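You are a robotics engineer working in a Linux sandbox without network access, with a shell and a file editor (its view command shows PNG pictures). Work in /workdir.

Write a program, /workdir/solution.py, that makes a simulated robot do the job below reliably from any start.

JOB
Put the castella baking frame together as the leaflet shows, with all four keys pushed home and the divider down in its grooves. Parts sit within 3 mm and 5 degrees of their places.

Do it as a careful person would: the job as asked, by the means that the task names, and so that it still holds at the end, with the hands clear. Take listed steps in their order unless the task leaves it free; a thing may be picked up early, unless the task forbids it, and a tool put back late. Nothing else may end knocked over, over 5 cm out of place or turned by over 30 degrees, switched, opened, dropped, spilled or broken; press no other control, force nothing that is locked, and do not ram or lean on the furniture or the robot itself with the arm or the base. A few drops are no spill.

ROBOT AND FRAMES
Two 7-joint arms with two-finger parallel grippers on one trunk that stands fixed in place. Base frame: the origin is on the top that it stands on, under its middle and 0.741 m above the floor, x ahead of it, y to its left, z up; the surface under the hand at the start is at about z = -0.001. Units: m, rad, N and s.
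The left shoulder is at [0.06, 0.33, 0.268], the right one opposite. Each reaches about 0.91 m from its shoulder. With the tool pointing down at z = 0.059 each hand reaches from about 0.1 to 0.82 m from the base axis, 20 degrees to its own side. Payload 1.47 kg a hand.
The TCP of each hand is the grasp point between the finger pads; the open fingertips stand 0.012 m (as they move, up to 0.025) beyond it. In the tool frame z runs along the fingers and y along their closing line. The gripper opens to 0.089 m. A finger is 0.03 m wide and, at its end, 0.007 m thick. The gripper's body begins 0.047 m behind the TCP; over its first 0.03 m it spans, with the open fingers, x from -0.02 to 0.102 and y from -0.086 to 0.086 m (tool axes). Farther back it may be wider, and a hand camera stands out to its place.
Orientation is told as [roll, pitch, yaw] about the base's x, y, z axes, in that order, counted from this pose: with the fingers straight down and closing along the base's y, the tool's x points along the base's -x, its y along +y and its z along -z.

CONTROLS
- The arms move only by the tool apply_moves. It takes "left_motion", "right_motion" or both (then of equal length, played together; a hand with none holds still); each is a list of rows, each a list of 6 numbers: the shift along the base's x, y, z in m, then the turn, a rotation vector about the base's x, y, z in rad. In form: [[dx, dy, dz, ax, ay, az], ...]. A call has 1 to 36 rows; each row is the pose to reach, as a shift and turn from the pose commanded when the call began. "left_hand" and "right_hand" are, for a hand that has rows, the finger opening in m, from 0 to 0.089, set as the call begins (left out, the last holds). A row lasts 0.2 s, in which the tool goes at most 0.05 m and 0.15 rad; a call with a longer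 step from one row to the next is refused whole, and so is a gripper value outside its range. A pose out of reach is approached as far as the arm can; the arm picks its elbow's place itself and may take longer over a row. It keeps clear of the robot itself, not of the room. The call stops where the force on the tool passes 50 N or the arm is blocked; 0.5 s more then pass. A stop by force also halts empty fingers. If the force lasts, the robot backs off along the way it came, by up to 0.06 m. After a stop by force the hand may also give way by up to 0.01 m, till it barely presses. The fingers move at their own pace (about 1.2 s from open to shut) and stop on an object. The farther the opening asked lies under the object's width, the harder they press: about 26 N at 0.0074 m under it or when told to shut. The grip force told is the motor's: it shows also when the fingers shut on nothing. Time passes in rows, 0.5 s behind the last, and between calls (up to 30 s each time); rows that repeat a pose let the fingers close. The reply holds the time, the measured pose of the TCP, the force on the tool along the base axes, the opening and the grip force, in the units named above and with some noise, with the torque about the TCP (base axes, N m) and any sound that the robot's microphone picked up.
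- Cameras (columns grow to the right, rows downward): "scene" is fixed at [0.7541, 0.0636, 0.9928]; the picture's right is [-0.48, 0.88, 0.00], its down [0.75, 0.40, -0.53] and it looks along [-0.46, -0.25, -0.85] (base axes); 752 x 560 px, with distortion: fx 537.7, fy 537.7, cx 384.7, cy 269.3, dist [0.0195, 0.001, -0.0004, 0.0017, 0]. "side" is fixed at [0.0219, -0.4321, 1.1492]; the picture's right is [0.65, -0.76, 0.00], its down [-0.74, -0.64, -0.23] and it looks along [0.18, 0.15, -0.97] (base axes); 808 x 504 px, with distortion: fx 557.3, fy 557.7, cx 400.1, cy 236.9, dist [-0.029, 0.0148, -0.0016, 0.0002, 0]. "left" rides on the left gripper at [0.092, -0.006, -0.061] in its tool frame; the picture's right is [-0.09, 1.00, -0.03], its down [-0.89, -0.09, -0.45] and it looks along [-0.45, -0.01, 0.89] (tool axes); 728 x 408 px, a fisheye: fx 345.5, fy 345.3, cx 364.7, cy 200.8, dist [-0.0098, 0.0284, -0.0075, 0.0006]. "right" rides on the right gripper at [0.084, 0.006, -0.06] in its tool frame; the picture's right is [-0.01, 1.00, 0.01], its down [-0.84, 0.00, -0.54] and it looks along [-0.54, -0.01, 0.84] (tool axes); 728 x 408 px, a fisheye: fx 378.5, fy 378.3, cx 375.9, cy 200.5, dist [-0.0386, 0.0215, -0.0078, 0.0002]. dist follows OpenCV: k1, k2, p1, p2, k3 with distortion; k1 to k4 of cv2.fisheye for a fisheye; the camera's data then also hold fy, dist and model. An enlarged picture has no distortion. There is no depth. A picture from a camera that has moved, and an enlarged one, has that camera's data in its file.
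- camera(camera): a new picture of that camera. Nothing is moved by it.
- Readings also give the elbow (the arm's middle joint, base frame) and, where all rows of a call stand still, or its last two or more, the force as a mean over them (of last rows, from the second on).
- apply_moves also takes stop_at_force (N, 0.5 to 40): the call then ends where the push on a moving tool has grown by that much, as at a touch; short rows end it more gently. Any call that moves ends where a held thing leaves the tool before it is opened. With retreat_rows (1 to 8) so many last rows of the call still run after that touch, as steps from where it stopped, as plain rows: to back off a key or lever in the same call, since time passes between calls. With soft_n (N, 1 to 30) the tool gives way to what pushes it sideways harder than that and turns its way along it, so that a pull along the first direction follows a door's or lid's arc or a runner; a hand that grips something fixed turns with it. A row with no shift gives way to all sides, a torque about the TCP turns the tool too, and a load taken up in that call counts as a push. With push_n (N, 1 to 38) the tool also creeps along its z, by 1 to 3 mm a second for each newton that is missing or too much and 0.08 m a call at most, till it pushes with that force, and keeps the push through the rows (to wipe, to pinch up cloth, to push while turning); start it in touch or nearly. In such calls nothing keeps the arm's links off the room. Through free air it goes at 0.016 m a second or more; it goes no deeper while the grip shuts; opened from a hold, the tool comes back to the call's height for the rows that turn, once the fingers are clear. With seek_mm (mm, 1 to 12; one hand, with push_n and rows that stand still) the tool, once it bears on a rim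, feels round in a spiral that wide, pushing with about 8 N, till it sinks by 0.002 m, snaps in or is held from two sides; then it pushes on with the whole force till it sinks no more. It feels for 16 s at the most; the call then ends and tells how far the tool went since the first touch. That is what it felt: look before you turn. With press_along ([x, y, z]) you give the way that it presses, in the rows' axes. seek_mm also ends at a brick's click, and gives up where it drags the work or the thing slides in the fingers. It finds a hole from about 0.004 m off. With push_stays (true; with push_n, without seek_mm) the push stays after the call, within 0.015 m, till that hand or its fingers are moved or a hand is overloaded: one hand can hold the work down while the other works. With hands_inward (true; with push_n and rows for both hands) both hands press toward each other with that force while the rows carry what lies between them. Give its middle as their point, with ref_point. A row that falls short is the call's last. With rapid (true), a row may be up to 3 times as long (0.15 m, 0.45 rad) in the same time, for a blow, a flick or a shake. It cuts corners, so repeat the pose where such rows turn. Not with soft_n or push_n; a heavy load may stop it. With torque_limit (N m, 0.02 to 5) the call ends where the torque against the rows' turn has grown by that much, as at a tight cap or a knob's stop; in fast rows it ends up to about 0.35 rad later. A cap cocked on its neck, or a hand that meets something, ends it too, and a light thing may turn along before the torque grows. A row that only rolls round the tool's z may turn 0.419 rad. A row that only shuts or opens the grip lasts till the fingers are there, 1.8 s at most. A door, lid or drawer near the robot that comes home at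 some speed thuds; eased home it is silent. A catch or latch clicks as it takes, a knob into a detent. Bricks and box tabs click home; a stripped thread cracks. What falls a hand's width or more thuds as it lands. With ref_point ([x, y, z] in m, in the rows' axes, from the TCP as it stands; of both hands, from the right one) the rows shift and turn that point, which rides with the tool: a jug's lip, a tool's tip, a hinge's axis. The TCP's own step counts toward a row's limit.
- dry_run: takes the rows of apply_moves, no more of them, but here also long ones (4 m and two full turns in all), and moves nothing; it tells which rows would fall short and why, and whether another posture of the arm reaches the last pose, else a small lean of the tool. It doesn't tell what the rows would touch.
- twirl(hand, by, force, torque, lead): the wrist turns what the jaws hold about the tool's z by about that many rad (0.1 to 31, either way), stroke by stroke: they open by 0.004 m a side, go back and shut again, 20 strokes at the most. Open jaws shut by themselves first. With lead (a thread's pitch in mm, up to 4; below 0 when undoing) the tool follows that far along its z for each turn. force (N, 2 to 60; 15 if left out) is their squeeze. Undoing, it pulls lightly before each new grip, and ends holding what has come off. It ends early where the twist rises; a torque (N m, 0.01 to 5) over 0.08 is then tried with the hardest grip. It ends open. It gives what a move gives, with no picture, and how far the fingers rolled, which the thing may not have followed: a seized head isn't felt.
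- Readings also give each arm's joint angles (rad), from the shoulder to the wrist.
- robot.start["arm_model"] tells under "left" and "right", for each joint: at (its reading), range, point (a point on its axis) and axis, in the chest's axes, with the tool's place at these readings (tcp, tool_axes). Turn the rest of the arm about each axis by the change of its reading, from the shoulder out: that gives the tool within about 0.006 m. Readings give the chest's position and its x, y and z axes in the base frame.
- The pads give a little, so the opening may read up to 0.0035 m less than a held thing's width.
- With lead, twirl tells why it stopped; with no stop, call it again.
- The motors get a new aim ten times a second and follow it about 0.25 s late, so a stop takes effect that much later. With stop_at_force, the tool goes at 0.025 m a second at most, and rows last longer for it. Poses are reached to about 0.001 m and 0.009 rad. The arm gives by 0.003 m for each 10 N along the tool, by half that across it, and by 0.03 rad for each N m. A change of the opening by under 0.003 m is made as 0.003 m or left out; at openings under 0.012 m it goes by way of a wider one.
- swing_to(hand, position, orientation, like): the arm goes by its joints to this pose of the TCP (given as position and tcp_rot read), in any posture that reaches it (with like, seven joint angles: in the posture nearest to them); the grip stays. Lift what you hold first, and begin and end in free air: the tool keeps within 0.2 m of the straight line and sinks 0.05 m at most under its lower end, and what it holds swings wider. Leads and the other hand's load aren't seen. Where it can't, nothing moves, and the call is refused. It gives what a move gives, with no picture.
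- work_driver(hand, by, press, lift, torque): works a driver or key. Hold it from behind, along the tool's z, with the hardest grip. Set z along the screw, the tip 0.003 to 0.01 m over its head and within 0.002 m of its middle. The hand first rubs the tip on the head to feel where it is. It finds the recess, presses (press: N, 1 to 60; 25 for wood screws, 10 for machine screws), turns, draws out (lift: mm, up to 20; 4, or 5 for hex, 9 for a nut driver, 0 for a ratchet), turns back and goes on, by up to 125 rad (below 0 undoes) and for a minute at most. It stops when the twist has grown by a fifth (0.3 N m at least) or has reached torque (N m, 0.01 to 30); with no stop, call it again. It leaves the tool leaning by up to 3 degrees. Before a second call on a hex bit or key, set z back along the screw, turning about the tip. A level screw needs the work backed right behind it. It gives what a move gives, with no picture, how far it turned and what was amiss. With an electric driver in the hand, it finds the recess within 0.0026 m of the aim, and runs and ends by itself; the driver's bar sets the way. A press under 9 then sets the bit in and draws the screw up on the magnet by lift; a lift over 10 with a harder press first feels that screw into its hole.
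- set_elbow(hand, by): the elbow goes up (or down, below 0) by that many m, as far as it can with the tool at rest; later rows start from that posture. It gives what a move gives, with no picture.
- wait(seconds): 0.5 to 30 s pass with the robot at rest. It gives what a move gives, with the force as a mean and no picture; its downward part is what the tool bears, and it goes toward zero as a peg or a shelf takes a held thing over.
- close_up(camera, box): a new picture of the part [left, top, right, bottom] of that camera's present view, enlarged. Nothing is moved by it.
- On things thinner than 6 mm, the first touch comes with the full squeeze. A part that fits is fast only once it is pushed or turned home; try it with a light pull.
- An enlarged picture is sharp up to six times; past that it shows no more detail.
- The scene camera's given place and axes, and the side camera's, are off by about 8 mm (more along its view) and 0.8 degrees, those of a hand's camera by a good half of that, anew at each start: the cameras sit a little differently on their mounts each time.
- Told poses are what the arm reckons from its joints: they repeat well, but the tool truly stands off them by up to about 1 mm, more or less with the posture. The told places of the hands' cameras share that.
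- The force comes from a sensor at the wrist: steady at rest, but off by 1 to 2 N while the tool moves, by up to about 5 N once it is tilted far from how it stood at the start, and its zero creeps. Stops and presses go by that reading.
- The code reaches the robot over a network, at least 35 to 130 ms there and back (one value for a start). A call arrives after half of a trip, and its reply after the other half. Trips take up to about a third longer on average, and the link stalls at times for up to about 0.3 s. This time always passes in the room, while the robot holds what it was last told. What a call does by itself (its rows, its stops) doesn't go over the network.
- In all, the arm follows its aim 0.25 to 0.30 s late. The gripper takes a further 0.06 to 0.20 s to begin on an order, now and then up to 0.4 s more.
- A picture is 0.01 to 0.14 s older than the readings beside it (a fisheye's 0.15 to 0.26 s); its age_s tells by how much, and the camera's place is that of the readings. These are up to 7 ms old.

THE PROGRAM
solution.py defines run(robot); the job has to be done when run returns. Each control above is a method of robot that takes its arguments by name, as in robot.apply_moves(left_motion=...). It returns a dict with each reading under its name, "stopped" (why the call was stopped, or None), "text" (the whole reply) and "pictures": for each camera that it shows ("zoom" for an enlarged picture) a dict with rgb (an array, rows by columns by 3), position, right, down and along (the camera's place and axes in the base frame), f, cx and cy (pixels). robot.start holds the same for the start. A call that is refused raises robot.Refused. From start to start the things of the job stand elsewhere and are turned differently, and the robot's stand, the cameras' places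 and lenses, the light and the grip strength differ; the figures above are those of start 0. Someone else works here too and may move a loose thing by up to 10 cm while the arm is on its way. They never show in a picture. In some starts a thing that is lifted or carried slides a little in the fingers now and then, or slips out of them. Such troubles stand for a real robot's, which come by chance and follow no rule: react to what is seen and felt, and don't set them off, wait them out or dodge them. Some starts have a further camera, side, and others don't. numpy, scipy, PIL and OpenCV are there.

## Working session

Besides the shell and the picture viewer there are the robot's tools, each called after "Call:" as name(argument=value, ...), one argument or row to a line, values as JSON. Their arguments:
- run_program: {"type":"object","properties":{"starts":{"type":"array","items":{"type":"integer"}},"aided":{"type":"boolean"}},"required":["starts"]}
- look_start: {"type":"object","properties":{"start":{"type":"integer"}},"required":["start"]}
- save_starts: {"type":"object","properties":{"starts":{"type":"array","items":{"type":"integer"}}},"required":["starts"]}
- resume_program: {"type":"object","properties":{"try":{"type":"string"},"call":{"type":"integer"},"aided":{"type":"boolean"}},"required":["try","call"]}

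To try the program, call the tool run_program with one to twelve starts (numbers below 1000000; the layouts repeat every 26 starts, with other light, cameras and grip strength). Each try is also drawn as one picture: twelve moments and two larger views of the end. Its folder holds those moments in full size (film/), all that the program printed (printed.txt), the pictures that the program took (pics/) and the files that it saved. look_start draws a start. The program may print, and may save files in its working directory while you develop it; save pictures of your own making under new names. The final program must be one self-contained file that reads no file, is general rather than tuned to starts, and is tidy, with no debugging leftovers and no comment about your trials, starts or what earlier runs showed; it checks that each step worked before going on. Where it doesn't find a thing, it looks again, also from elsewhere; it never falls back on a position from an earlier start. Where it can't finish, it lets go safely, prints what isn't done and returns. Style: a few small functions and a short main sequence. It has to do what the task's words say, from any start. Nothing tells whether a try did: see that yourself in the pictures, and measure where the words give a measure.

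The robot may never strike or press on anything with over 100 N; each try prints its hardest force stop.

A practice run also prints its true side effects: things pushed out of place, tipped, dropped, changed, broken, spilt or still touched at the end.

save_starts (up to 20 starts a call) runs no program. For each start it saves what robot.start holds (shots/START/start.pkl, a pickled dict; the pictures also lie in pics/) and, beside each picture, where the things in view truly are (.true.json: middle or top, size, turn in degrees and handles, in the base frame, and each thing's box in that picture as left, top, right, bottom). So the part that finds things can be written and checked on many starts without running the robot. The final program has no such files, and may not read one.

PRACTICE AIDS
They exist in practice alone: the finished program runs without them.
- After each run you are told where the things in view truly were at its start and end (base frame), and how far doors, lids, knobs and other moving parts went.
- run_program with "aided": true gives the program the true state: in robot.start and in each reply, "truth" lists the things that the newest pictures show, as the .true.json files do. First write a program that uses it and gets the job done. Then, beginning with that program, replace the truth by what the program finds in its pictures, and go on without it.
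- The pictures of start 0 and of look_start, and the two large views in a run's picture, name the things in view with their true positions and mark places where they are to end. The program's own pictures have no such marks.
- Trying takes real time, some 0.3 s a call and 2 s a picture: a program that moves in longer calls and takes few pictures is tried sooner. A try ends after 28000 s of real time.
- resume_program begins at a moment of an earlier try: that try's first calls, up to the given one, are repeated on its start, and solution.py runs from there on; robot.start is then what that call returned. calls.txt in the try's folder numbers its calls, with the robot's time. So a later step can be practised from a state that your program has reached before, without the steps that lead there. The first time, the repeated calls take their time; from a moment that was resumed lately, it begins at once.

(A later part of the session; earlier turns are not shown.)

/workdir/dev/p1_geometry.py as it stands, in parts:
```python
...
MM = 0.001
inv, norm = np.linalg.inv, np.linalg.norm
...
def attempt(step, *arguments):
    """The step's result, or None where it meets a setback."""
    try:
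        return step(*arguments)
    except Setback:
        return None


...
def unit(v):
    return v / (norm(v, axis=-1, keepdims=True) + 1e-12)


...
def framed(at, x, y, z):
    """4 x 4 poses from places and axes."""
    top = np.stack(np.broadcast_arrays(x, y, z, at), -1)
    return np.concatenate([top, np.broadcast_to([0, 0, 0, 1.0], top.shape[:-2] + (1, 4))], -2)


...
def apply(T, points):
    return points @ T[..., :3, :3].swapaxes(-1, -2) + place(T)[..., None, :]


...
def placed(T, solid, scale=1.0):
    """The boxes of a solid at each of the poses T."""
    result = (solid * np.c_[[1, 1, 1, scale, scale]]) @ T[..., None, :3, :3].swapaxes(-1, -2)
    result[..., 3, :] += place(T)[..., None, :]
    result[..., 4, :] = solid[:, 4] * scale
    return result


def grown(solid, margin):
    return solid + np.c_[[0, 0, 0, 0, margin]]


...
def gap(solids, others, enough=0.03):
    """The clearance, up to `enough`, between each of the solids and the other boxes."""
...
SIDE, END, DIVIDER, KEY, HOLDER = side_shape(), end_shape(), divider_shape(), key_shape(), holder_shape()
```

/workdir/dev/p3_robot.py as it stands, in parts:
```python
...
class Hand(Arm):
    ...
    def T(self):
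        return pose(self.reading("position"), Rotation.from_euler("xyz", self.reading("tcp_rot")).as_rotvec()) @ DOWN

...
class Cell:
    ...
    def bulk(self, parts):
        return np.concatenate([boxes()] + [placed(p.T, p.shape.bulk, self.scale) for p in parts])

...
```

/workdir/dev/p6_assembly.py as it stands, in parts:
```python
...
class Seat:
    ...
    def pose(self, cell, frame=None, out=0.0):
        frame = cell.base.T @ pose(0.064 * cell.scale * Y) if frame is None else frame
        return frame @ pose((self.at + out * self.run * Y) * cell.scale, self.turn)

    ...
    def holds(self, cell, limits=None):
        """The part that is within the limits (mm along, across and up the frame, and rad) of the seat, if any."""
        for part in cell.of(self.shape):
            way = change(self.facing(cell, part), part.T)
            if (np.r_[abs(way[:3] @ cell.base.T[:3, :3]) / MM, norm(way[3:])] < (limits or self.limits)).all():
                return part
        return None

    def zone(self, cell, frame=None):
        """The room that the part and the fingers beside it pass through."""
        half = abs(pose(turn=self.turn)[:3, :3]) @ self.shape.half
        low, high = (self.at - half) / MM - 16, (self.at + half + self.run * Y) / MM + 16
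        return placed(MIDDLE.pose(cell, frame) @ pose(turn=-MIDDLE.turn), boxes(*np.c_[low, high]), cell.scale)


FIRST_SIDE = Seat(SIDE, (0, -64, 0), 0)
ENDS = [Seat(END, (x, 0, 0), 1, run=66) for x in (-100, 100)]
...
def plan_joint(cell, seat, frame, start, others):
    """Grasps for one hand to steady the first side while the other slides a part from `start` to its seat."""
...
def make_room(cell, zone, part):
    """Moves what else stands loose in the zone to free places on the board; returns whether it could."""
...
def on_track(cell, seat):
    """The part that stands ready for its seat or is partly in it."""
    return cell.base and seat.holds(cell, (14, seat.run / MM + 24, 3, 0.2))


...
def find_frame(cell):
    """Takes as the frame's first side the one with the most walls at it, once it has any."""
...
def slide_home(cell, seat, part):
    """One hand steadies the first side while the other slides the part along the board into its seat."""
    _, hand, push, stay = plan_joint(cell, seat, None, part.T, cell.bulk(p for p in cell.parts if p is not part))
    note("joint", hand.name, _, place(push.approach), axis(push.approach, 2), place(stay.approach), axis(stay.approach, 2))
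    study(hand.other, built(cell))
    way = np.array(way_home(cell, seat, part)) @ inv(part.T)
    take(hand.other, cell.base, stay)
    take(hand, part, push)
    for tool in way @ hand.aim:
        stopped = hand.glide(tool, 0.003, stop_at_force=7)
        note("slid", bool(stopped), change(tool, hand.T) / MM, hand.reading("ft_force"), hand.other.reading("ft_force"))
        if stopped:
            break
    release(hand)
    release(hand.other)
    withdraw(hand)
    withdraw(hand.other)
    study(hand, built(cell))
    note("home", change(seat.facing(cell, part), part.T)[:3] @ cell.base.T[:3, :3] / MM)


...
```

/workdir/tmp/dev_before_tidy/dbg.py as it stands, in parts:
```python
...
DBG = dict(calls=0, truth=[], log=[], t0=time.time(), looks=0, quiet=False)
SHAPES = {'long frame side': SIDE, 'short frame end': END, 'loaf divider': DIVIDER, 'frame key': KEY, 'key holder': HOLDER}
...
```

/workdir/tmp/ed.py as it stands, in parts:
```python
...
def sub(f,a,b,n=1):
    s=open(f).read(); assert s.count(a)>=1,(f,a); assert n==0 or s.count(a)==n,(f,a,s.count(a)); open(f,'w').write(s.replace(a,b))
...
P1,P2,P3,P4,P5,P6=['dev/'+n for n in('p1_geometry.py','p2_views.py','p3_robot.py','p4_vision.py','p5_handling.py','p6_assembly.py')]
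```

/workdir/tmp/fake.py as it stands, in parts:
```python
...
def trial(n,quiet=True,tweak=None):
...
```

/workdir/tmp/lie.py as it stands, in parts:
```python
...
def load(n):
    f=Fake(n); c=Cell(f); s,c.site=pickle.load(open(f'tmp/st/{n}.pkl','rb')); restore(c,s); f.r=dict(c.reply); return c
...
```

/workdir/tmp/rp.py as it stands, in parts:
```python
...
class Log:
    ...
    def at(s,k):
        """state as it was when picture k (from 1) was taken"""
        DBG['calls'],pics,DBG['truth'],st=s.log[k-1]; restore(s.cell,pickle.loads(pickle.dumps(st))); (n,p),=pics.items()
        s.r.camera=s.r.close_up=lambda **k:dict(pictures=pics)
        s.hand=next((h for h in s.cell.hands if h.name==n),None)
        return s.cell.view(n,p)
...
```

View /workdir/runs/041_start223/film.png

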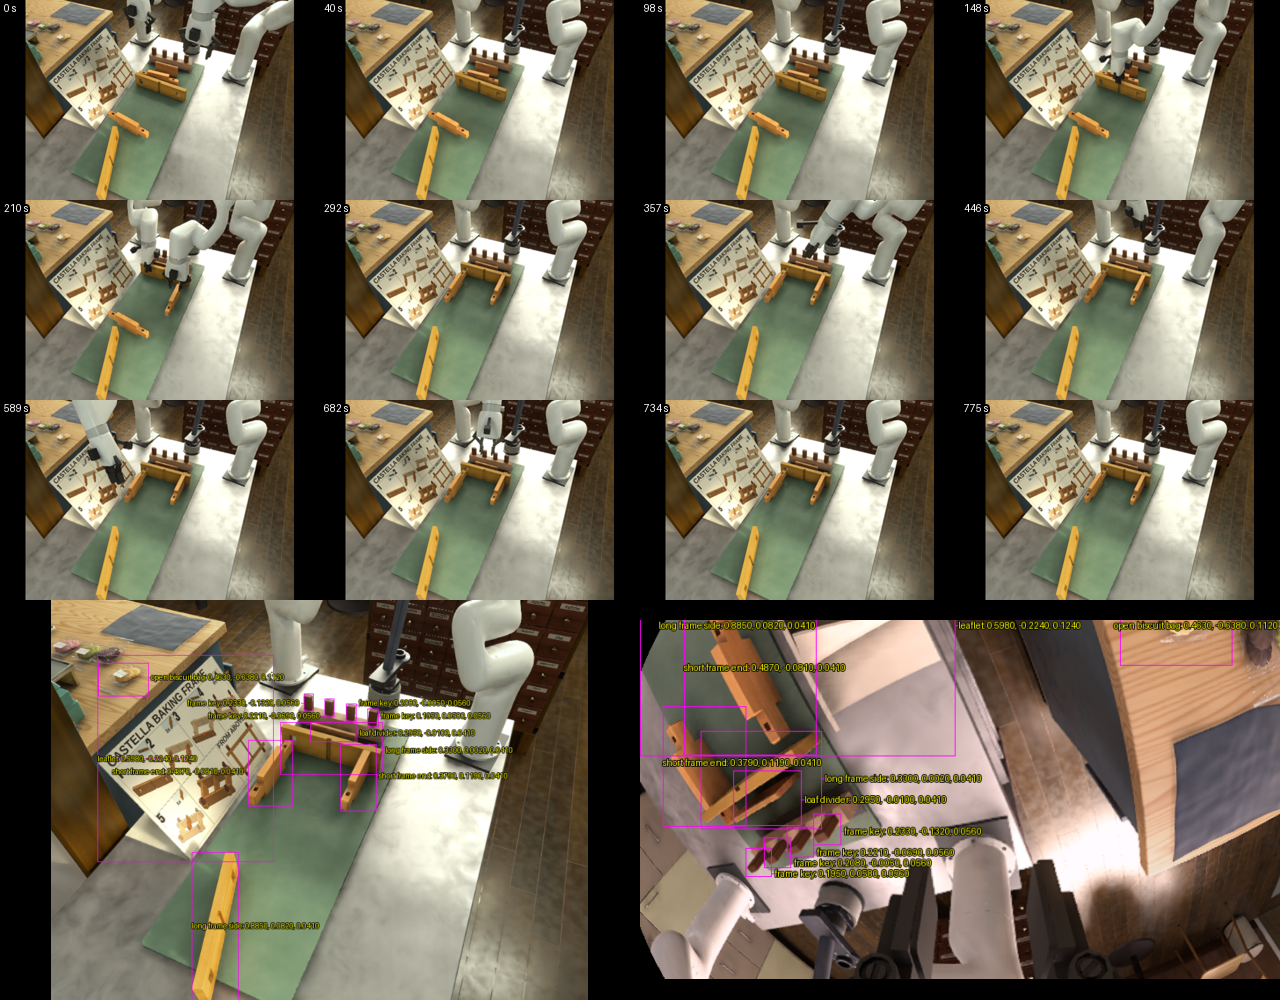

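```bash
cd /workdir && cat tmp/chk.py; echo ------; cat tmp/rp.py; echo ------; cat tmp/t1.py; echo -----; cat tmp/ed.py tmp/e.py | head -60
```

```text
"""true deviations at the end of aided runs"""
from rp import *
for run in sorted(sum((glob.glob(f'runs/{a}*') for a in sys.argv[1:]),[])):
    start,log=pickle.load(open(run+'/log.pkl','rb')); T={}
    for e in log[-10:]:
        for t in e[2]:
            if t['name'] in SHAPES and 'size' in t: T[t['name'],tuple(np.round(t['centre'],2))]=t
    of=lambda w:[t for t in T.values() if w in t['name']]
    a,b=(np.array(t['centre']) for t in of('long')[:2]); s=max(of('long')[0]['size'])/.266; y=unit((b-a)*[1,1,0])
    e=[np.array(t['centre']) for t in of('short')]; x=unit((e[0]-e[1])*[1,1,0]); F=framed((a+b)/2,x,np.cross(Z,x),Z)
    dev=lambda w,n:np.max([norm(abs(apply(inv(F),np.array([t['centre']]))[0])/MM-np.array(n)*s) for t in of(w)]).round(1)
    txt=open(run+'/notes.txt').read()
    print(run[5:],'side',dev('long',(0,64,0)),'end',dev('short',(100,0,0)),'key',dev('frame key',(100,84,16.3)),'div',dev('divider',(0,0,0)),'tilt',max(min(t['tilt'],180-t['tilt']) for t in T.values()),'blocked',txt.count('was blocked')//2,'astray',txt.count('ASTRAY'),'setbacks',txt.count('SETBACK'),'thud',txt.count('thud'))
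------
"""replay of logged pictures with the present code"""
import sys,pickle,time,subprocess,types,os,glob; sys.path[:0]=['tmp']
src=subprocess.run("cat dev/p[0-9]_*.py dev/dbg.py | grep -v '^from p[0-9]_'",shell=True,capture_output=True,text=True).stdout
fn=f'/tmp/sol_{os.getpid()}.py'; open(fn,'w').write(src)
S=types.ModuleType('S'); exec(compile(src,fn,'exec'),S.__dict__); globals().update({k:v for k,v in S.__dict__.items() if not k.startswith('__')})
class R: pass
class Log:
    def __init__(s,run):
        s.r=R(); s.r.start,s.log=pickle.load(open(glob.glob(f'runs/{run}/log.pkl')[0],'rb')); s.cell=Cell(s.r)
    def at(s,k):
        """state as it was when picture k (from 1) was taken"""
        DBG['calls'],pics,DBG['truth'],st=s.log[k-1]; restore(s.cell,pickle.loads(pickle.dumps(st))); (n,p),=pics.items()
        s.r.camera=s.r.close_up=lambda **k:dict(pictures=pics)
        s.hand=next((h for h in s.cell.hands if h.name==n),None)
        return s.cell.view(n,p)
def show(cell,v,k=2,parts=None,crop=True,pad=15,dots=True):
    im=cv2.resize(v.lens['rgb'][...,::-1].copy(),None,fx=k,fy=k,interpolation=cv2.INTER_CUBIC); S=cell.solid(cell.parts); Q=[]
    for p in parts or cell.parts:
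        P=apply(p.T,p.shape.points*cell.scale); q=(v.project(P[v.sees(P,S)])[0]+.5)*k-.5; Q+=list(q)
        for x in q if dots else (): cv2.circle(im,tuple((x*16).round().astype(int)),16,(255,255,0),-1,cv2.LINE_AA,4)
    if crop and len(Q):
        a=(np.min(Q,0)-pad*k).clip(0).astype(int); b=(np.max(Q,0)+pad*k).astype(int); im=im[a[1]:b[1],a[0]:b[0]]
    return im
def sheet(ims,n=3,W=500,H=400,out='tmp/a.jpg'):
    c=np.zeros((H*((len(ims)+n-1)//n),W*n,3),np.uint8)
    for i,im in enumerate(ims):
        f=min(W/im.shape[1],H/im.shape[0]); im=cv2.resize(im,(int(im.shape[1]*f),int(im.shape[0]*f)),interpolation=cv2.INTER_AREA if f<1 else cv2.INTER_CUBIC)
        c[i//n*H:i//n*H+im.shape[0],i%n*W:i%n*W+im.shape[1]]=im
    cv2.imwrite(out,c)
------
from fake import *
start,log=pickle.load(open('tmp/l219.pkl','rb')); DBG['quiet']=True
for k in (0,12,20):
    r=Fake(11); r.start=start; c=Cell(r); restore(c,pickle.loads(pickle.dumps(log[k][3]))); r.r=dict(c.reply); c.picture=lambda name:name
    print(overview(c,5))
-----
import re
def sub(f,a,b,n=1):
    s=open(f).read(); assert s.count(a)>=1,(f,a); assert n==0 or s.count(a)==n,(f,a,s.count(a)); open(f,'w').write(s.replace(a,b))
def fn(f,name,text):
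    """replace a top-level def/class, or a method given as Class.method"""
    L=open(f).read().split('\n'); i=0; ind=''
    for part in name.split('.'):
        if i: ind='    '
        i=next(k for k in range(i,len(L)) if re.match(rf'{ind}(def|class) {part}\b',L[k]))
    j=i+1
    while j<len(L) and (not L[j].strip() or L[j].startswith(ind+' ')): j+=1
    while not L[j-1].strip(): j-=1
    if not text:
        while j<len(L) and not L[j].strip(): j+=1
    open(f,'w').write('\n'.join(L[:i]+(text.strip('\n').split('\n') if text else [])+L[j:]).rstrip('\n')+'\n')
P1,P2,P3,P4,P5,P6=['dev/'+n for n in('p1_geometry.py','p2_views.py','p3_robot.py','p4_vision.py','p5_handling.py','p6_assembly.py')]
from ed import *
sub(P3,'''TUCKED, STRETCHED = np.array([[0, -0.62, 0, 2.19, 0, 1.57, 0], [0, 0.1, 0, 1.47, 0, 1.57, 0]])
''','''FOLDED, TUCKED, STRETCHED = (np.array([0, lean, 0, 1.57 - lean, 0, 1.57, 0]) for lean in (-0.82, -0.62, 0.1))
''')
sub(P3,'''(-0.5, 0.5, 0.5), (-1, 0.5, 0.5)]''','''(-0.5, 0.5, 0.5), (-1, 0.5, 0.5), (0, 0, 1)]''')
sub(P3,'''"""Gets out of a tight spot by small guarded steps, each the way that gains the most room."""''',
'''"""Gets out of a tight spot by small guarded steps toward more room; an empty arm then folds to the front."""''')
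sub(P3,'''self.glide(steps[room.argmax()], stop_at_force=6):
                break
''','''self.glide(steps[room.argmax()], stop_at_force=6):
                break
        folded = self.tool_at(np.r_[FOLDED[:6], np.copysign(2.4, self.angles[6])])
        if not self.load and attempt(self.route, folded):
            self.travel(folded)
''')
sub(P4,'''    cell.find_bench(views)
    cell.parts, cell.scale''','''    cell.find_bench(views)
    for hand in cell.hands:
        if sum(view.camera.name == hand.name for view in views) < 3:
            raise Setback(f"the {hand.name} hand finds too few places to look from")
    cell.parts, cell.scale''')
```

```bash
cd /workdir && cat tmp/fake.py; echo -------; cat tmp/drop.py; echo ------; cat dev/res.py dev/x10.py
```

```text
"""kinematic stand-in: checks the planners only"""
import sys,pickle,time,subprocess,types,traceback; sys.path[:0]=['tmp']
import numpy as np
from lay import truth
src=subprocess.run("cat dev/p[0-9]_*.py dev/dbg.py | grep -v '^from p[0-9]_'",shell=True,capture_output=True,text=True).stdout
import os
fn=f'/tmp/sol_{os.getpid()}.py'; open(fn,'w').write(src)
S=types.ModuleType('S'); exec(compile(src,fn,'exec'),S.__dict__); globals().update({k:v for k,v in S.__dict__.items() if not k.startswith('__')})
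class Fake:
    class Refused(Exception): pass
    def __init__(s,n):
        s.start=pickle.load(open(f'shots/{n}/start.pkl','rb')); s.r={k:v for k,v in s.start.items() if k!='pictures'}; s.r['stopped']=None; s.n=0
    def put(s,h,T):
        s.r[h.name+'_position']=place(T).tolist(); s.r[h.name+'_tcp_rot']=Rotation.from_matrix((T@DOWN)[:3,:3]).as_euler('xyz').tolist(); s.r[h.name+'_joint angles']=h.joints(T).tolist()
    def swing_to(s,hand,position,orientation,like):
        DBG['calls']+=1
        h=[h for h in DBG['cell'].hands if h.name==hand][0]
        s.put(h,pose(np.array(position),Rotation.from_euler('xyz',orientation).as_rotvec())@DOWN); return dict(s.r)
    def wait(s,**k): return dict(s.r)
    def apply_moves(s,**k):
        DBG['calls']+=1; cell=DBG['cell']
        for h in cell.hands:
            if h.name+'_motion' in k:
                rows=np.array(k[h.name+'_motion']); d=np.diff(np.r_[np.zeros((1,6)),rows],axis=0)
                assert len(rows)<=36 and norm(d[:,:3],axis=1).max()<=.05 and norm(d[:,3:],axis=1).max()<=.15,'refused'
                T=moved(h.aim,rows[-1,:3],rows[-1,3:]); s.put(h,T)
                if not h.reaches(T,.25): print('   !! unreachable glide',h.name,h.joints(T))
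                if h.name+'_hand' in k:
                    w=k[h.name+'_hand']
                    for p in cell.parts:
                        if p.shape is not HOLDER and (abs(apply(inv(p.T)@T,PAD+.024*Z)/cell.scale-p.shape.bulk[0,3])<p.shape.bulk[0,4]).all(1).any():
                            w=max(w,2*cell.scale*p.shape.bulk[0,4,abs(p.T[:3,:3].T@axis(T,1)).argmax()]-.002)
                    s.r[h.name+'_grip_width']=w
        return dict(s.r,stopped='touch' if k.get('stop_at_force')==3 else None)
def trial(n,quiet=True,tweak=None):
    DBG.update(calls=0,quiet=quiet); tr=truth(n%26) if n%26 not in(6,7) else pickle.load(open(__import__('glob').glob(f'runs/01[0-3]_start{n%26}/log.pkl')[-1],'rb'))[2]; count={}
    def survey(cell):
        if cell.calibrated: return
        for h in cell.hands[::-1]: h.park()
        cell.scale=[max(t['size'])/.266 for t in tr if 'long' in t['name']][0]; b=[t for t in tr if 'board' in t['name']][0]; cell.level=b['foot_top_z'][1]
        B=pose([*b['centre'][:2],cell.level],Z*np.radians(b['yaw'])); S.find_board=lambda *a:(B,np.array(b['size'][:2])/2)
        cell.find_bench([cell.view(k,p) for k,p in cell.robot.start['pictures'].items()]); S.find_board=find_board
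        cell.parts=[Part(SHAPES[t['name']],pose(t['centre'],Z*np.radians(t['yaw']+(0 if 'long' in t['name'] else 90))),'frame key'!=t['name']) for t in tr if t['name'] in SHAPES]
        for p in cell.parts:
            if p.resting: p.T=cell.settled(p.shape,p.T)
        assert len(cell.parts)==10,len(cell.parts)
        if tweak: tweak(cell)
        cell.calibrated=True
    def look(hand,parts,watched=None):
        count[watched]=count.get(watched,0)+1
    def carry_(*a): count['carry']=count.get('carry',0)+1; return set_down(*a)
    S.survey,S.look,S.set_down=survey,look,carry_; S.find_again=lambda *a:count.update(drag=count.get("drag",0)+1)
    t=time.time(); S.PATIENCE=3
    import io,contextlib; out=io.StringIO() if quiet else sys.stdout
    try:
        with contextlib.redirect_stdout(out): S._run(Fake(n))
        res=out.getvalue() if quiet else ''; res='ok' if res.replace('Setback: fell.\n','')=='The frame is together.\n' else ('RECOVERED ' if 'together' in res else '')+' | '.join(dict.fromkeys(res.splitlines()[:-1]))
    except Setback as e: res='SETBACK '+str(e)+' | '+' > '.join(f.name for f in traceback.extract_tb(e.__traceback__)[2:])
    except Exception: res=traceback.format_exc()[-900:]
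    print(n,res,'calls',DBG['calls'],count,'cpu %.0f'%(time.time()-t),flush=True)
if __name__=='__main__':
    for a in sys.argv[1:]:
        if a!='-v': trial(int(a),'-v' not in sys.argv)
-------
"""fake runs in which one part topples where it is lifted"""
from fake import *
import fake
def topple(cell,part,rng):
    others=np.concatenate([cell.bulk(p for p in cell.parts if p is not part),cell.furniture,TRUNK,*(h.column for h in cell.hands)])
    for r in np.linspace(.04,.15,400):
        if part.shape is KEY:
            T=pose(place(part.T)+rng.uniform(-r,r,3),Z*rng.uniform(0,6.3))@LYING[rng.choice([0,1,0,1,3])]
            if T[2,0]<-.5: T=T@pose(turn=np.pi*Z)
        else:
            s=rng.choice([-1,1]); T=moved(part.T@pose(-s*.044*Y,s*X*np.pi/2),rng.uniform(-1,1,3)*(r-.03),Z*rng.normal(0,r*3))
        T=cell.settled(part.shape,T)
        if gap(placed(T,part.shape.bulk,cell.scale),others)>0 and cell.on_board(place(T)[None],-.01 if part.shape is KEY else .01)[0]: return T
    return part.T
def go(n,shape,seed,quiet=True):
    rng=np.random.default_rng(seed+100*n); st=dict(k=rng.integers(4 if shape is KEY else 2 if shape is not DIVIDER else 1))
    def take_up_(part,*a):
        if part.shape is shape:
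            st['k']-=1
            if st['k']==-1:
                part.T=topple(DBG['cell'],part,rng); os.makedirs('/tmp/fell',exist_ok=True); pickle.dump((state_of(DBG['cell']),DBG['cell'].site,DBG['cell'].parts.index(part)),open(f'/tmp/fell/{shape.name[0]}_{seed}_{n}.pkl','wb')); raise Setback('fell')
        return take_up(part,*a)
    S.take_up=take_up_; print(shape.name,seed,end=' '); trial(n,quiet)
if __name__=='__main__':
    shapes=eval(os.environ.get('SH','KEY')+',')
    for a in sys.argv[1:]:
        for sh in shapes:
            if a!='-v': go(int(a),sh,int(os.environ.get('SEED',0)),'-v' not in sys.argv)
------


def resumed(robot, folder, call):
    start, log = pickle.load(open(f'/workdir/runs/{folder}/log.pkl', 'rb'))
    now, robot.start = robot.start, start
    robot.robot.start = start
    cell = Cell(robot)
    restore(cell, [e for e in log if e[0] <= call][-1][3])
    cell.reply = now
    for h in cell.hands:
        if h.load:
            h.width, h.loose_width = h.opening, h.opening + 0.018
    if cell.base:
        cell.site = np.concatenate([seat.zone(cell) for seat in (*WALLS, MIDDLE)])
    DBG['calls'] = call
    return cell


def _run(robot):
    cell = resumed(robot, '039_start223', 109)
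    h, o = cell.hands
    def tell(w):
        a, b = h.standing(), o.standing()
        g = np.array([[gap(a[i:i + 1], b[j:j + 1], 0.1) for j in range(len(b))] for i in range(len(a))])
        print(w, place(h.T) / MM, h.angles, h.reading('ft_force'), h.reading('wrist_torque'), o.reading('ft_force'), place(o.T) / MM, 'gap', round(g.min() / MM), np.unravel_index(g.argmin(), g.shape), cell.reply['stopped'])
    h.aim, o.aim = h.T, o.T
    tell('start'); print(o.angles)
    for k in range(6):
        h.glide(moved(h.aim, -0.004 * axis(cell.base.T, 1)), 0.002, stop_at_force=7); tell(k)
    robot.close_up(camera='scene', box=[250, 0, 700, 340])
    robot.camera(camera='right')
    robot.camera(camera='left')
```

```bash
cd /workdir && cat > tmp/t2.py <<'E'
from rp import *
L=Log('041_start223'); DBG['quiet']=True
k=max(i for i,e in enumerate(L.log) if e[0]<=160); L.at(k+1); c=L.cell
find_frame(c)
seat,part=[(s,on_track(c,s)) for s in ENDS if not s.holds(c)][0]
print('gap divider - side', gap(c.bulk(c.of(DIVIDER)),c.bulk([c.base]),.1)/MM)
for name,skip in (('all',()),('without divider',c.of(DIVIDER))):
    r=attempt(plan_joint,c,seat,None,part.T,c.bulk(p for p in c.parts if p is not part and p not in skip))
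    print(name, r and (r[0],r[1].name))
for run in ('041_start301','041_start304','041_start306'):
    start,log=pickle.load(open('runs/'+run+'/log.pkl','rb')); T={}
    for e in log[-10:]:
        for t in e[2]:
            if t['name'] in SHAPES and 'size' in t: T[t['name'],tuple(np.round(t['centre'],2))]=t
    of=lambda w:[t for t in T.values() if w in t['name']]
    a,b=(np.array(t['centre']) for t in of('long')[:2]); s=max(of('long')[0]['size'])/.266; y=unit((b-a)*[1,1,0])
    e=[np.array(t['centre']) for t in of('short')]; x=unit((e[0]-e[1])*[1,1,0]); F=framed((a+b)/2,x,np.cross(Z,x),Z)
    print(run,s)
    for w,n in (('long',(0,64,0)),('short',(100,0,0)),('frame key',(100,84,16.3))):
        for t in of(w): print('  ',w,t['centre'],t['yaw'],abs(apply(inv(F),np.array([t['centre']]))[0])/MM-np.array(n)*s)
E
PYTHONPATH=$PYTHONPATH:tmp python tmp/t2.py
```

```text
gap divider - side 20.282577723264694
all None
without divider (np.float64(7.1297692637203784), 'right')
041_start301 1.0714285714285712
   long [0.425, 0.03, 0.041] -84.0 [0.05 0.83 0.  ]
   long [0.563, 0.045, 0.041] 96.0 [0.05 0.83 0.  ]
   short [0.483, 0.144, 0.041] 96.0 [-0.08  0.5   0.  ]
   short [0.506, -0.069, 0.041] -83.0 [0.03 0.5  0.  ]
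   frame key [0.415, -0.079, 0.058] 96.0 [ 0.2   1.05 -0.46]
   frame key [0.392, 0.134, 0.058] 96.0 [-0.25  1.05 -0.46]
   frame key [0.596, -0.058, 0.058] -84.0 [-1.24  1.16 -0.46]
   frame key [0.574, 0.155, 0.058] -84.0 [ 1.09  2.15 -0.46]
041_start304 0.9849624060150376
   long [0.465, 0.003, 0.043] 93.0 [0.57 1.03 0.  ]
   long [0.337, -0.003, 0.043] -87.0 [0.57 1.03 0.  ]
   short [0.406, -0.098, 0.043] 93.0 [-0.37  0.47  0.  ]
   short [0.395, 0.099, 0.043] 93.0 [0.68 0.47 0.  ]
   frame key [0.49, -0.094, 0.059] -87.0 [ 0.32  0.88 -0.05]
   frame key [0.312, 0.095, 0.059] 93.0 [ 1.32  0.83 -0.05]
   frame key [0.48, 0.102, 0.059] -87.0 [-1.06  1.83 -0.05]
   frame key [0.322, -0.101, 0.059] 93.0 [-2.06  1.77 -0.05]
041_start306 0.9210526315789473
   long [0.403, -0.033, 0.042] 64.0 [0.32 0.77 0.  ]
   long [0.295, 0.018, 0.042] -116.0 [0.32 0.77 0.  ]
   short [0.388, 0.075, 0.042] -115.0 [-0.85  0.45  0.  ]
   short [0.309, -0.09, 0.042] -116.0 [-0.42  0.45  0.  ]
   frame key [0.38, -0.124, 0.058] -116.0 [-0.42  0.9   0.99]
   frame key [0.238, -0.057, 0.058] 64.0 [0.48 1.37 0.99]
   frame key [0.317, 0.109, 0.058] 65.0 [-0.85  1.8   0.99]
   frame key [0.459, 0.042, 0.058] -116.0 [0.04 0.47 0.99]
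```

```bash
cd /workdir && ls runs/*/log.pkl | wc -l; for r in runs/041_start30[1-6]; do echo $r; grep -B3 -E '^#[0-9]+ home' <(grep -E 'slid|home' $r/notes.txt) | grep -B1 home | grep -v '^--' | cut -c1-150; done
```

```text
137
runs/041_start301
#84 slid False [ 0.08  0.03  0.06 -0.22  1.99  3.85] [-0.4  0.5  1.8] [-0.1  0.5  0.3]
#91 home [0.02 0.06 0.  ]
#119 slid False [ 0.44 -0.07  0.16  0.33 -2.98 -0.69] [2.3 0.7 0.4] [-1.2  0.2  0.5]
#127 home [0.99 0.61 0.  ]
#165 slid False [ 1.5   1.36  0.34  2.56 -4.74  5.53] [4.1 1.2 0. ] [-2.8 -0.1 -0.1]
#172 home [0.01 1.15 0.  ]
runs/041_start302
#115 slid False [ 0.88  0.05 -0.38 -2.    0.05 -4.24] [0.7 1.2 0. ] [-0.6 -0.8  0.3]
#122 home [1.04 0.8  0.  ]
#187 slid False [ 0.52  0.16 -0.68 -0.   -0.    0.68] [1.6 0.5 0.2] [-1.6 -0.3  0.4]
#195 home [0.06 1.01 0.  ]
runs/041_start303
#96 slid False [ 0.42 -0.01  0.08  2.8   0.62  1.93] [ 1.6 -0.2 -0.2] [-0.4 -0.6  0.2]
#104 home [-0.37  0.33  0.  ]
#137 slid False [ 0.11 -0.38 -0.14  0.43 -1.95  0.78] [2.  0.8 0. ] [-1.7 -1.   1.8]
#144 home [0.51 0.34 0.  ]
#199 slid False [ 1.42  0.82 -0.04  2.6  -2.5   8.08] [4.1 1.  0.1] [-2.7 -1.5  1.2]
#206 home [-0.09  0.74  0.  ]
runs/041_start304
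#99 slid False [-0.19  0.25 -0.68  1.86  5.06  2.56] [-2.4  0.2  0.3] [1.6 1.2 0.4]
#107 home [0.59 1.1  0.  ]
#142 slid False [-0.44  0.34 -0.28  0.1  -3.    0.13] [-1.9  0.5  1. ] [ 1.6  0.5 -0.2]
#150 home [0.13 0.66 0.  ]
#186 slid False [-1.29  0.06 -0.08  3.78  5.17 -1.43] [-3.2  0.4  0.2] [ 2.2  0.  -0.1]
#194 home [1.05 1.2  0.  ]
runs/041_start305
#85 slid False [-0.05  0.31  0.03  0.65  2.93 -1.78] [-1.8  0.8 -0.5] [ 1.5 -0.7  0.3]
#93 home [0.66 0.4  0.  ]
#128 slid False [-1.09  0.52 -0.07 -0.   -0.    0.16] [-1.6  1.1  0.2] [ 1.9 -0.6  0.3]
#136 home [-0.13  1.29  0.  ]
#171 slid False [-1.29  0.32  0.03  5.31  0.89  0.06] [-3.5  0.7  2.5] [ 2.2 -0.1 -0.5]
#179 home [0.36 0.9  0.  ]
runs/041_start306
#117 slid False [ 0.12  0.45  0.06  0.86  1.81 -1.71] [-2.5  0.2  2. ] [ 2.  -0.9  0.4]
#125 home [0.3  1.01 0.  ]
#204 slid False [-0.26  0.09  0.16  5.78  2.76 -0.41] [-2.   0.8  0.5] [ 2.1 -0.9  0. ]
#212 home [-0.5   0.37  0.  ]
#247 slid False [-1.09  1.02 -0.02  1.99  6.46 -7.82] [-3.3  1.7  2.2] [ 2.2 -1.9  0.3]
#255 home [-0.21  1.06  0.  ]
```

```bash
cd /workdir && cat > tmp/t3.py <<'E'
from rp import *
rows=[]
for run in sorted(glob.glob('runs/0[34]*')):
    if not os.path.exists(run+'/log.pkl') or 'together' not in open(run+'/notes.txt').read()[-100:]: continue
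    start,log=pickle.load(open(run+'/log.pkl','rb')); T={}
    for e in log[-10:]:
        for t in e[2]:
            if t['name'] in SHAPES and 'size' in t: T[t['name'],tuple(np.round(t['centre'],2))]=t
    of=lambda w:[t for t in T.values() if w in t['name']]
    a,b=(np.array(t['centre']) for t in of('long')[:2]); s=max(of('long')[0]['size'])/.266; y=unit((b-a)*[1,1,0])
    e=[np.array(t['centre']) for t in of('short')]; x=unit((e[0]-e[1])*[1,1,0]); F=framed((a+b)/2,x,np.cross(Z,x),Z)
    K=apply(inv(F),np.array([t['centre'] for t in of('frame key')]))/MM/s
    S_=apply(inv(F),np.array([a,b]))/MM/s
    rack=(np.sum(K[:,0]*K[:,1])+np.sum(S_[:,0]*S_[:,1]))/(np.sum(K[:,1]**2)+np.sum(S_[:,1]**2))
    rack=(np.sum((K[:,0]-100*np.sign(K[:,0]))*K[:,1])+np.sum(S_[:,0]*S_[:,1]))/(np.sum(K[:,1]**2)+np.sum(S_[:,1]**2))
    rows.append([s,abs(S_[:,1]).mean(),norm(e[0]-e[1])/2/MM/s,*abs(K).mean(0),rack*128])
    print(run[5:],np.array(rows[-1]),of('long')[0]['size'],of('short')[0]['size'],of('divider')[0]['size'],flush=True)
print(np.mean(rows,0),np.std(rows,0))
E
PYTHONPATH=$PYTHONPATH:tmp python tmp/t3.py
```

```text
033_start29 [ 0.97 65.16 99.75 99.72 84.98 16.43  0.3 ] [0.259, 0.018, 0.069] [0.018, 0.202, 0.069] [0.01, 0.119, 0.069]
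033_start31 [ 0.94 64.51 99.1  99.69 84.59 17.09 -0.55] [0.249, 0.017, 0.066] [0.017, 0.194, 0.066] [0.009, 0.114, 0.066]
033_start35 [  0.98  64.27  99.5  100.    85.36  17.39  -0.4 ] [0.26, 0.018, 0.069] [0.018, 0.203, 0.069] [0.01, 0.119, 0.069]
033_start36 [ 1.02 64.87 99.77 99.77 85.02 16.69 -0.25] [0.271, 0.018, 0.072] [0.018, 0.211, 0.072] [0.01, 0.124, 0.072]
033_start39 [  1.06  64.2   99.86 100.08  84.87  16.04  -0.62] [0.282, 0.019, 0.075] [0.019, 0.22, 0.075] [0.011, 0.129, 0.075]
033_start41 [  1.07  64.78 100.44 100.    85.21  15.87  -0.3 ] [0.285, 0.019, 0.076] [0.019, 0.223, 0.076] [0.011, 0.13, 0.076]
033_start43 [  1.06  64.7  100.09  99.59  85.02  16.92  -0.2 ] [0.283, 0.019, 0.075] [0.019, 0.221, 0.075] [0.011, 0.13, 0.075]
033_start44 [  0.98  64.5  100.05  99.8   85.06  16.24   0.33] [0.262, 0.018, 0.07] [0.018, 0.205, 0.07] [0.01, 0.12, 0.07]
033_start45 [ 0.97 64.77 99.31 99.92 84.72 16.43  0.93] [0.259, 0.018, 0.069] [0.018, 0.202, 0.069] [0.01, 0.118, 0.069]
033_start46 [  0.92  64.35  99.8  100.16  85.11  17.37   0.11] [0.245, 0.017, 0.065] [0.017, 0.191, 0.065] [0.009, 0.112, 0.065]
033_start58 [ 1.01 64.66 99.7  99.7  85.3  16.81  0.19] [0.269, 0.018, 0.071] [0.018, 0.21, 0.071] [0.01, 0.123, 0.071]
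034_start37 [ 1.02 64.55 99.74 99.46 85.09 16.69  0.07] [0.271, 0.018, 0.072] [0.018, 0.211, 0.072] [0.01, 0.124, 0.072]
034_start46 [  0.92  64.6  100.1   99.72  85.02  17.37   0.56] [0.245, 0.017, 0.065] [0.017, 0.191, 0.065] [0.009, 0.112, 0.065]
034_start47 [  1.06  64.81 100.1  100.3   85.04  16.09   0.45] [0.281, 0.019, 0.075] [0.019, 0.22, 0.075] [0.011, 0.129, 0.075]
034_start48 [  1.    65.24 100.38 100.13  85.32  17.06   0.93] [0.265, 0.018, 0.07] [0.018, 0.207, 0.07] [0.01, 0.121, 0.07]
034_start49 [ 1.07 64.25 99.85 99.9  84.89 15.87 -0.21] [0.285, 0.019, 0.076] [0.019, 0.223, 0.076] [0.011, 0.131, 0.076]
034_start51 [ 1.01 65.01 99.75 99.75 85.36 15.88  0.16] [0.268, 0.018, 0.071] [0.018, 0.209, 0.071] [0.01, 0.123, 0.071]
034_start52 [ 0.97 64.53 99.69 99.72 84.98 16.43 -0.08] [0.259, 0.018, 0.069] [0.018, 0.202, 0.069] [0.01, 0.118, 0.069]
034_start54 [ 0.94 64.32 99.56 99.87 84.59 16.96  0.63] [0.251, 0.017, 0.066] [0.017, 0.196, 0.066] [0.009, 0.115, 0.066]
034_start60 [ 1.05 64.29 99.89 99.89 84.91 16.15 -0.96] [0.28, 0.019, 0.074] [0.019, 0.218, 0.074] [0.011, 0.128, 0.074]
034_start68 [ 0.93 64.64 99.64 99.9  85.37 17.23  0.14] [0.247, 0.017, 0.066] [0.017, 0.193, 0.066] [0.009, 0.113, 0.066]
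037_start201 [ 0.97 64.66 99.53 99.98 84.85 16.43 -1.24] [0.259, 0.018, 0.069] [0.018, 0.202, 0.069] [0.01, 0.118, 0.069]
037_start202 [  0.92  64.83 100.03  99.92  85.22  17.37  -0.34] [0.245, 0.017, 0.065] [0.017, 0.191, 0.065] [0.009, 0.112, 0.065]
037_start203 [  1.06  64.81 100.04 100.04  84.83  16.09  -0.46] [0.281, 0.019, 0.075] [0.019, 0.22, 0.075] [0.011, 0.129, 0.075]
037_start204 [ 1.   64.75 99.88 99.88 85.07 17.06  0.97] [0.265, 0.018, 0.07] [0.018, 0.207, 0.07] [0.01, 0.121, 0.07]
037_start205 [  1.07  64.53 100.05  99.78  85.13  15.87  -0.19] [0.285, 0.019, 0.076] [0.019, 0.223, 0.076] [0.011, 0.131, 0.076]
037_start206 [ 1.03 64.52 99.86 99.56 84.9  16.56 -0.39] [0.273, 0.019, 0.072] [0.019, 0.213, 0.072] [0.01, 0.125, 0.072]
037_start207 [ 1.01 65.01 99.75 99.75 84.86 15.88  1.82] [0.268, 0.018, 0.071] [0.018, 0.209, 0.071] [0.01, 0.123, 0.071]
037_start37 [ 1.02 64.31 99.73 99.73 84.81 16.69  0.18] [0.271, 0.018, 0.072] [0.018, 0.211, 0.072] [0.01, 0.124, 0.072]
037_start48 [ 1.   64.74 99.88 99.62 85.32 17.06 -1.1 ] [0.265, 0.018, 0.07] [0.018, 0.207, 0.07] [0.01, 0.121, 0.07]
037_start68 [  0.93  64.63 100.17  99.9   85.37  17.23   1.47] [0.247, 0.017, 0.066] [0.017, 0.193, 0.066] [0.009, 0.113, 0.066]
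038_start208 [ 0.97 64.65 99.81 99.52 85.06 16.43 -0.04] [0.259, 0.018, 0.069] [0.018, 0.202, 0.069] [0.01, 0.118, 0.069]
038_start209 [ 0.95 64.99 99.89 99.86 85.08 16.89 -0.44] [0.252, 0.017, 0.067] [0.017, 0.197, 0.067] [0.01, 0.116, 0.067]
038_start210 [ 0.94 64.66 99.26 99.57 85.03 16.96 -1.01] [0.251, 0.017, 0.066] [0.017, 0.196, 0.066] [0.009, 0.115, 0.066]
038_start211 [  0.97  64.39 100.   100.21  85.01  16.43   0.79] [0.259, 0.018, 0.069] [0.018, 0.202, 0.069] [0.01, 0.119, 0.069]
038_start212 [ 1.   64.72 99.82 99.73 85.11 16.   -0.44] [0.266, 0.018, 0.071] [0.018, 0.208, 0.071] [0.01, 0.122, 0.071]
038_start213 [ 0.94 64.78 99.89 99.89 85.12 17.09 -0.26] [0.249, 0.017, 0.066] [0.017, 0.194, 0.066] [0.009, 0.114, 0.066]
038_start214 [  1.01  64.4   99.53 100.13  85.26  16.81  -0.25] [0.269, 0.018, 0.071] [0.018, 0.21, 0.071] [0.01, 0.123, 0.071]
038_start215 [ 0.94 64.86 99.71 99.64 85.19 17.02 -0.4 ] [0.25, 0.017, 0.066] [0.017, 0.195, 0.066] [0.009, 0.114, 0.066]
038_start216 [ 1.05 64.63 99.98 99.54 84.96 16.15  0.61] [0.28, 0.019, 0.074] [0.019, 0.218, 0.074] [0.011, 0.128, 0.074]
038_start217 [ 0.98 65.14 99.88 99.88 85.37 17.39 -1.54] [0.26, 0.018, 0.069] [0.018, 0.203, 0.069] [0.01, 0.119, 0.069]
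039_start215 [ 0.94 64.64 99.35 99.61 84.96 17.02 -0.76] [0.25, 0.017, 0.066] [0.017, 0.195, 0.066] [0.009, 0.114, 0.066]
039_start218 [ 1.02 64.31 99.66 99.9  84.93 16.69  0.09] [0.271, 0.018, 0.072] [0.018, 0.211, 0.072] [0.01, 0.124, 0.072]
039_start220 [ 0.94 64.81 99.86 99.82 85.02 16.02 -0.12] [0.249, 0.017, 0.066] [0.017, 0.195, 0.066] [0.009, 0.114, 0.066]
039_start221 [  1.06  64.64 100.03 100.11  85.01  16.04   0.37] [0.282, 0.019, 0.075] [0.019, 0.22, 0.075] [0.011, 0.129, 0.075]
039_start222 [ 0.97 64.7  99.69 99.72 84.73 16.56 -0.82] [0.257, 0.017, 0.068] [0.017, 0.2, 0.068] [0.01, 0.117, 0.068]
039_start224 [ 0.93 64.62 99.63 99.9  84.82 17.23 -0.02] [0.247, 0.017, 0.066] [0.017, 0.193, 0.066] [0.009, 0.113, 0.066]
039_start225 [  1.06  64.43 100.01 100.11  85.18  16.92  -0.38] [0.283, 0.019, 0.075] [0.019, 0.221, 0.075] [0.011, 0.13, 0.075]
039_start226 [  0.98  65.01 100.07 100.07  85.32  16.24   0.7 ] [0.262, 0.018, 0.07] [0.018, 0.205, 0.07] [0.01, 0.12, 0.07]
041_start219 [  1.02  64.87  99.56 100.13  85.29  16.69   1.49] [0.271, 0.018, 0.072] [0.018, 0.211, 0.072] [0.01, 0.124, 0.072]
041_start301 [ 1.07 64.78 99.98 99.95 85.26 15.87 -0.78] [0.285, 0.019, 0.076] [0.019, 0.223, 0.076] [0.011, 0.13, 0.076]
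041_start302 [ 0.93 64.62 99.63 99.63 85.09 17.23  0.28] [0.247, 0.017, 0.066] [0.017, 0.193, 0.066] [0.009, 0.113, 0.066]
041_start303 [  1.06  65.1  100.22 100.09  85.33  16.92  -0.37] [0.283, 0.019, 0.075] [0.019, 0.221, 0.075] [0.011, 0.13, 0.075]
041_start304 [  0.98  65.05 100.16  99.62  85.35  16.24   1.66] [0.262, 0.018, 0.07] [0.018, 0.205, 0.07] [0.01, 0.12, 0.07]
041_start305 [ 0.97 64.56 99.31 99.76 84.86 16.43 -0.18] [0.259, 0.018, 0.069] [0.018, 0.202, 0.069] [0.01, 0.118, 0.069]
041_start306 [ 0.92 64.84 99.31 99.8  85.23 17.37 -0.72] [0.245, 0.017, 0.065] [0.017, 0.191, 0.065] [0.009, 0.112, 0.065]
[ 0.99 64.68 99.81 99.85 85.07 16.64 -0.01] [0.05 0.25 0.27 0.2  0.2  0.49 0.71]
```

```bash
cd /workdir && ls -t tmp/*.py | head -60 | tr '\n' ' '; echo; grep -l tweak tmp/*.py; for f in $(grep -l tweak tmp/*.py | grep -v fake.py); do echo "--- $f"; cat $f; done; cat tmp/lay.py
```

```text
tmp/t3.py tmp/t2.py tmp/t1.py tmp/first2.py tmp/e.py tmp/bd4.py tmp/bd3.py tmp/bd2.py tmp/bd.py tmp/final.py tmp/leaf.py tmp/gr.py tmp/mem.py tmp/chk.py tmp/first.py tmp/fake.py tmp/cont.py tmp/fell.py tmp/drop.py tmp/why6.py tmp/k1.py tmp/k2.py tmp/dry.py tmp/whyd.py tmp/lie.py tmp/keys.py tmp/mv.py tmp/k3.py tmp/why.py tmp/pil.py tmp/see.py tmp/rp.py tmp/ed.py tmp/t6.py tmp/t5.py tmp/t4.py tmp/off.py tmp/draw.py tmp/pil2.py tmp/tb.py tmp/col.py tmp/measure.py tmp/tile.py tmp/lay.py tmp/mont.py 
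tmp/fake.py
import pickle,cv2,numpy as np,json
def truth(s):
    d=pickle.load(open(f'shots/{s}/start.pkl','rb'))
    T={}
    for c in d['pictures']:
        for t in json.load(open(f'shots/{s}/pics/000_{c}.true.json'))['things']:
            if 'size' in t: T[(t['name'],tuple(t['centre']))]=t
    return list(T.values())
if __name__=='__main__':
  ims=[]
  for s in range(28):
    c=np.full((330,400,3),255,np.uint8)
    if s<26:
        P=lambda x,y:(int(200-y*260),int(310-x*260))
        for t in sorted(truth(s),key=lambda t:-t['size'][0]*t['size'][1]):
            a=np.radians(t['yaw']);R=np.array([[np.cos(a),-np.sin(a)],[np.sin(a),np.cos(a)]])
            q=[np.array(t['centre'][:2])+R@(np.array(t['size'][:2])*k/2) for k in np.array([[1,1],[1,-1],[-1,-1],[-1,1]])]
            col={'green prep board':(180,230,180),'leaflet':(200,200,200),'long frame side':(0,0,200),'short frame end':(200,0,0),'loaf divider':(0,150,200),'frame key':(0,0,0),'key holder':(150,200,240)}.get(t['name'],(255,0,255))
            cv2.fillPoly(c,[np.array([P(*p) for p in q])],col)
            if col==(255,0,255): print(s,t)
        for y in(.33,-.33):
            cv2.circle(c,P(.06,y),15,(0,0,0),1); cv2.circle(c,P(.06,y),int(.72*260),(150,150,150),1)
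        cv2.circle(c,P(0,0),3,(0,0,0),1)
        cv2.putText(c,str(s),(10,30),0,1,(0,0,0),2)
        cv2.rectangle(c,(0,0),(399,329),(0,0,0),1)
        T=truth(s)
        g=lambda n:[t for t in T if t['name']==n]
        print(s,len(T),g('long frame side')[0]['size'],g('short frame end')[0]['size'],g('loaf divider')[0]['size'],g('frame key')[0]['size'],g('green prep board')[0]['size'],g('green prep board')[0]['foot_top_z'],[t['tilt'] for t in T if t['tilt']])
    ims.append(c)
  cv2.imwrite('tmp/lay.png',np.vstack([np.hstack(ims[i:i+4]) for i in range(0,16,4)]))
  cv2.imwrite('tmp/lay2.png',np.vstack([np.hstack(ims[i:i+4]) for i in range(16,28,4)]))
```

```bash
cd /workdir && cat > tmp/e.py <<'E'
from ed import *
sub(P6,'''    _, hand, push, stay = plan_joint(cell, seat, None, part.T, cell.bulk(p for p in cell.parts if p is not part))
''','''    def plan():
        return plan_joint(cell, seat, None, part.T, cell.bulk(p for p in cell.parts if p is not part))

    if not (joint := attempt(plan)):
        make_room(cell, grown(np.concatenate([FIRST_SIDE.zone(cell), seat.zone(cell)]), 0.04), part)
    _, hand, push, stay = joint or plan()
''')
E
PYTHONPATH=$PYTHONPATH:tmp python tmp/e.py
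cat > tmp/rnd.py <<'E'
"""fake runs on made-up layouts: the board of one layout, jittered, with the parts of another, turned anew"""
from fake import *
import fake,copy,glob
real=fake.truth
def base(n): return copy.deepcopy(real(n) if n not in(6,7) else pickle.load(open(glob.glob(f'runs/01[0-3]_start{n}/log.pkl')[-1],'rb'))[2])
def made(seed):
    rng=np.random.default_rng(seed); n=rng.choice([k for k in range(26) if k not in(6,7)]); m=rng.integers(26)
    B=lambda tr:[t for t in tr if 'board' in t['name']][0]
    F=lambda b:pose([*b['centre'][:2],b['foot_top_z'][1]],Z*np.radians(b['yaw']))
    b=B(base(n)); tr=base(m); bm=B(tr)
    b['centre']=list(np.array(b['centre'])+rng.normal(0,.008,3)); b['yaw']+=rng.normal(0,1.5)
    M=F(b)@inv(F(bm)); s=[max(t['size'])/.266 for t in tr if 'long' in t['name']][0]
    out=[t for t in tr if t['name'] in SHAPES]
    for t in out: t['centre']=list(apply(M,np.array([t['centre']]))[0]); t['yaw']+=b['yaw']-bm['yaw']
    box=lambda t:placed(pose(t['centre'],Z*np.radians(t['yaw']+(0 if 'long' in t['name'] else 90))),SHAPES[t['name']].bulk,s)
    for t in [t for t in out if 'key' not in t['name']]*3:
        for _ in range(40):
            u=dict(t,centre=list(t['centre']+rng.normal(0,.012,3)*[1,1,0]),yaw=rng.uniform(-180,180)); x=box(u)[-1]
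            ends=apply(inv(F(b)),x[3]+np.c_[[1,-1]]*x[0]*x[4,0])
            if gap(box(u),np.concatenate([box(o) for o in out if o is not t]))>.008 and (abs(ends[:,:2])<np.array(b['size'][:2])/2-.01).all():
                t.update(u); break
    return n,out+[b]
def go(seed,quiet=True):
    n,tr=made(seed); fake.truth=lambda k:tr; print('seed',seed,end=' layout '); trial(n,quiet)
if __name__=='__main__':
    for a in sys.argv[1:]:
        if a!='-v': go(int(a),'-v' not in sys.argv)
E
export OMP_NUM_THREADS=1; (python tmp/rnd.py $(seq 0 2 68) > tmp/f1.txt 2>&1 & python tmp/rnd.py $(seq 1 2 69) > tmp/f2.txt 2>&1; wait); cat tmp/f1.txt tmp/f2.txt | awk '!/ ok / || /False/' | cut -c1-260; echo ok: $(cat tmp/f1.txt tmp/f2.txt | grep -c ' ok ')
```

```text
Still running in the background as job /tmp/bash_jobs.1000/521633796b2e (pid 15153).
```

```bash
cat /tmp/bash_jobs.1000/521633796b2e/stdout /tmp/bash_jobs.1000/521633796b2e/stderr
```

```text
seed 40 layout 15 Setback: there is no way to get the long side to its place. calls 83 {None: 14, 'carry': 3} cpu 92
seed 56 layout 10 Setback: there is no way to get the long side to its place. calls 82 {None: 14, 'carry': 3} cpu 96
seed 5 layout 18 Setback: the hands have no room to slide the short end home. calls 41 {None: 6, 'carry': 1} cpu 4
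seed 31 layout 15 Setback: there is no way to get the long side to its place. calls 80 {None: 14, 'carry': 3} cpu 91
ok: 66
```

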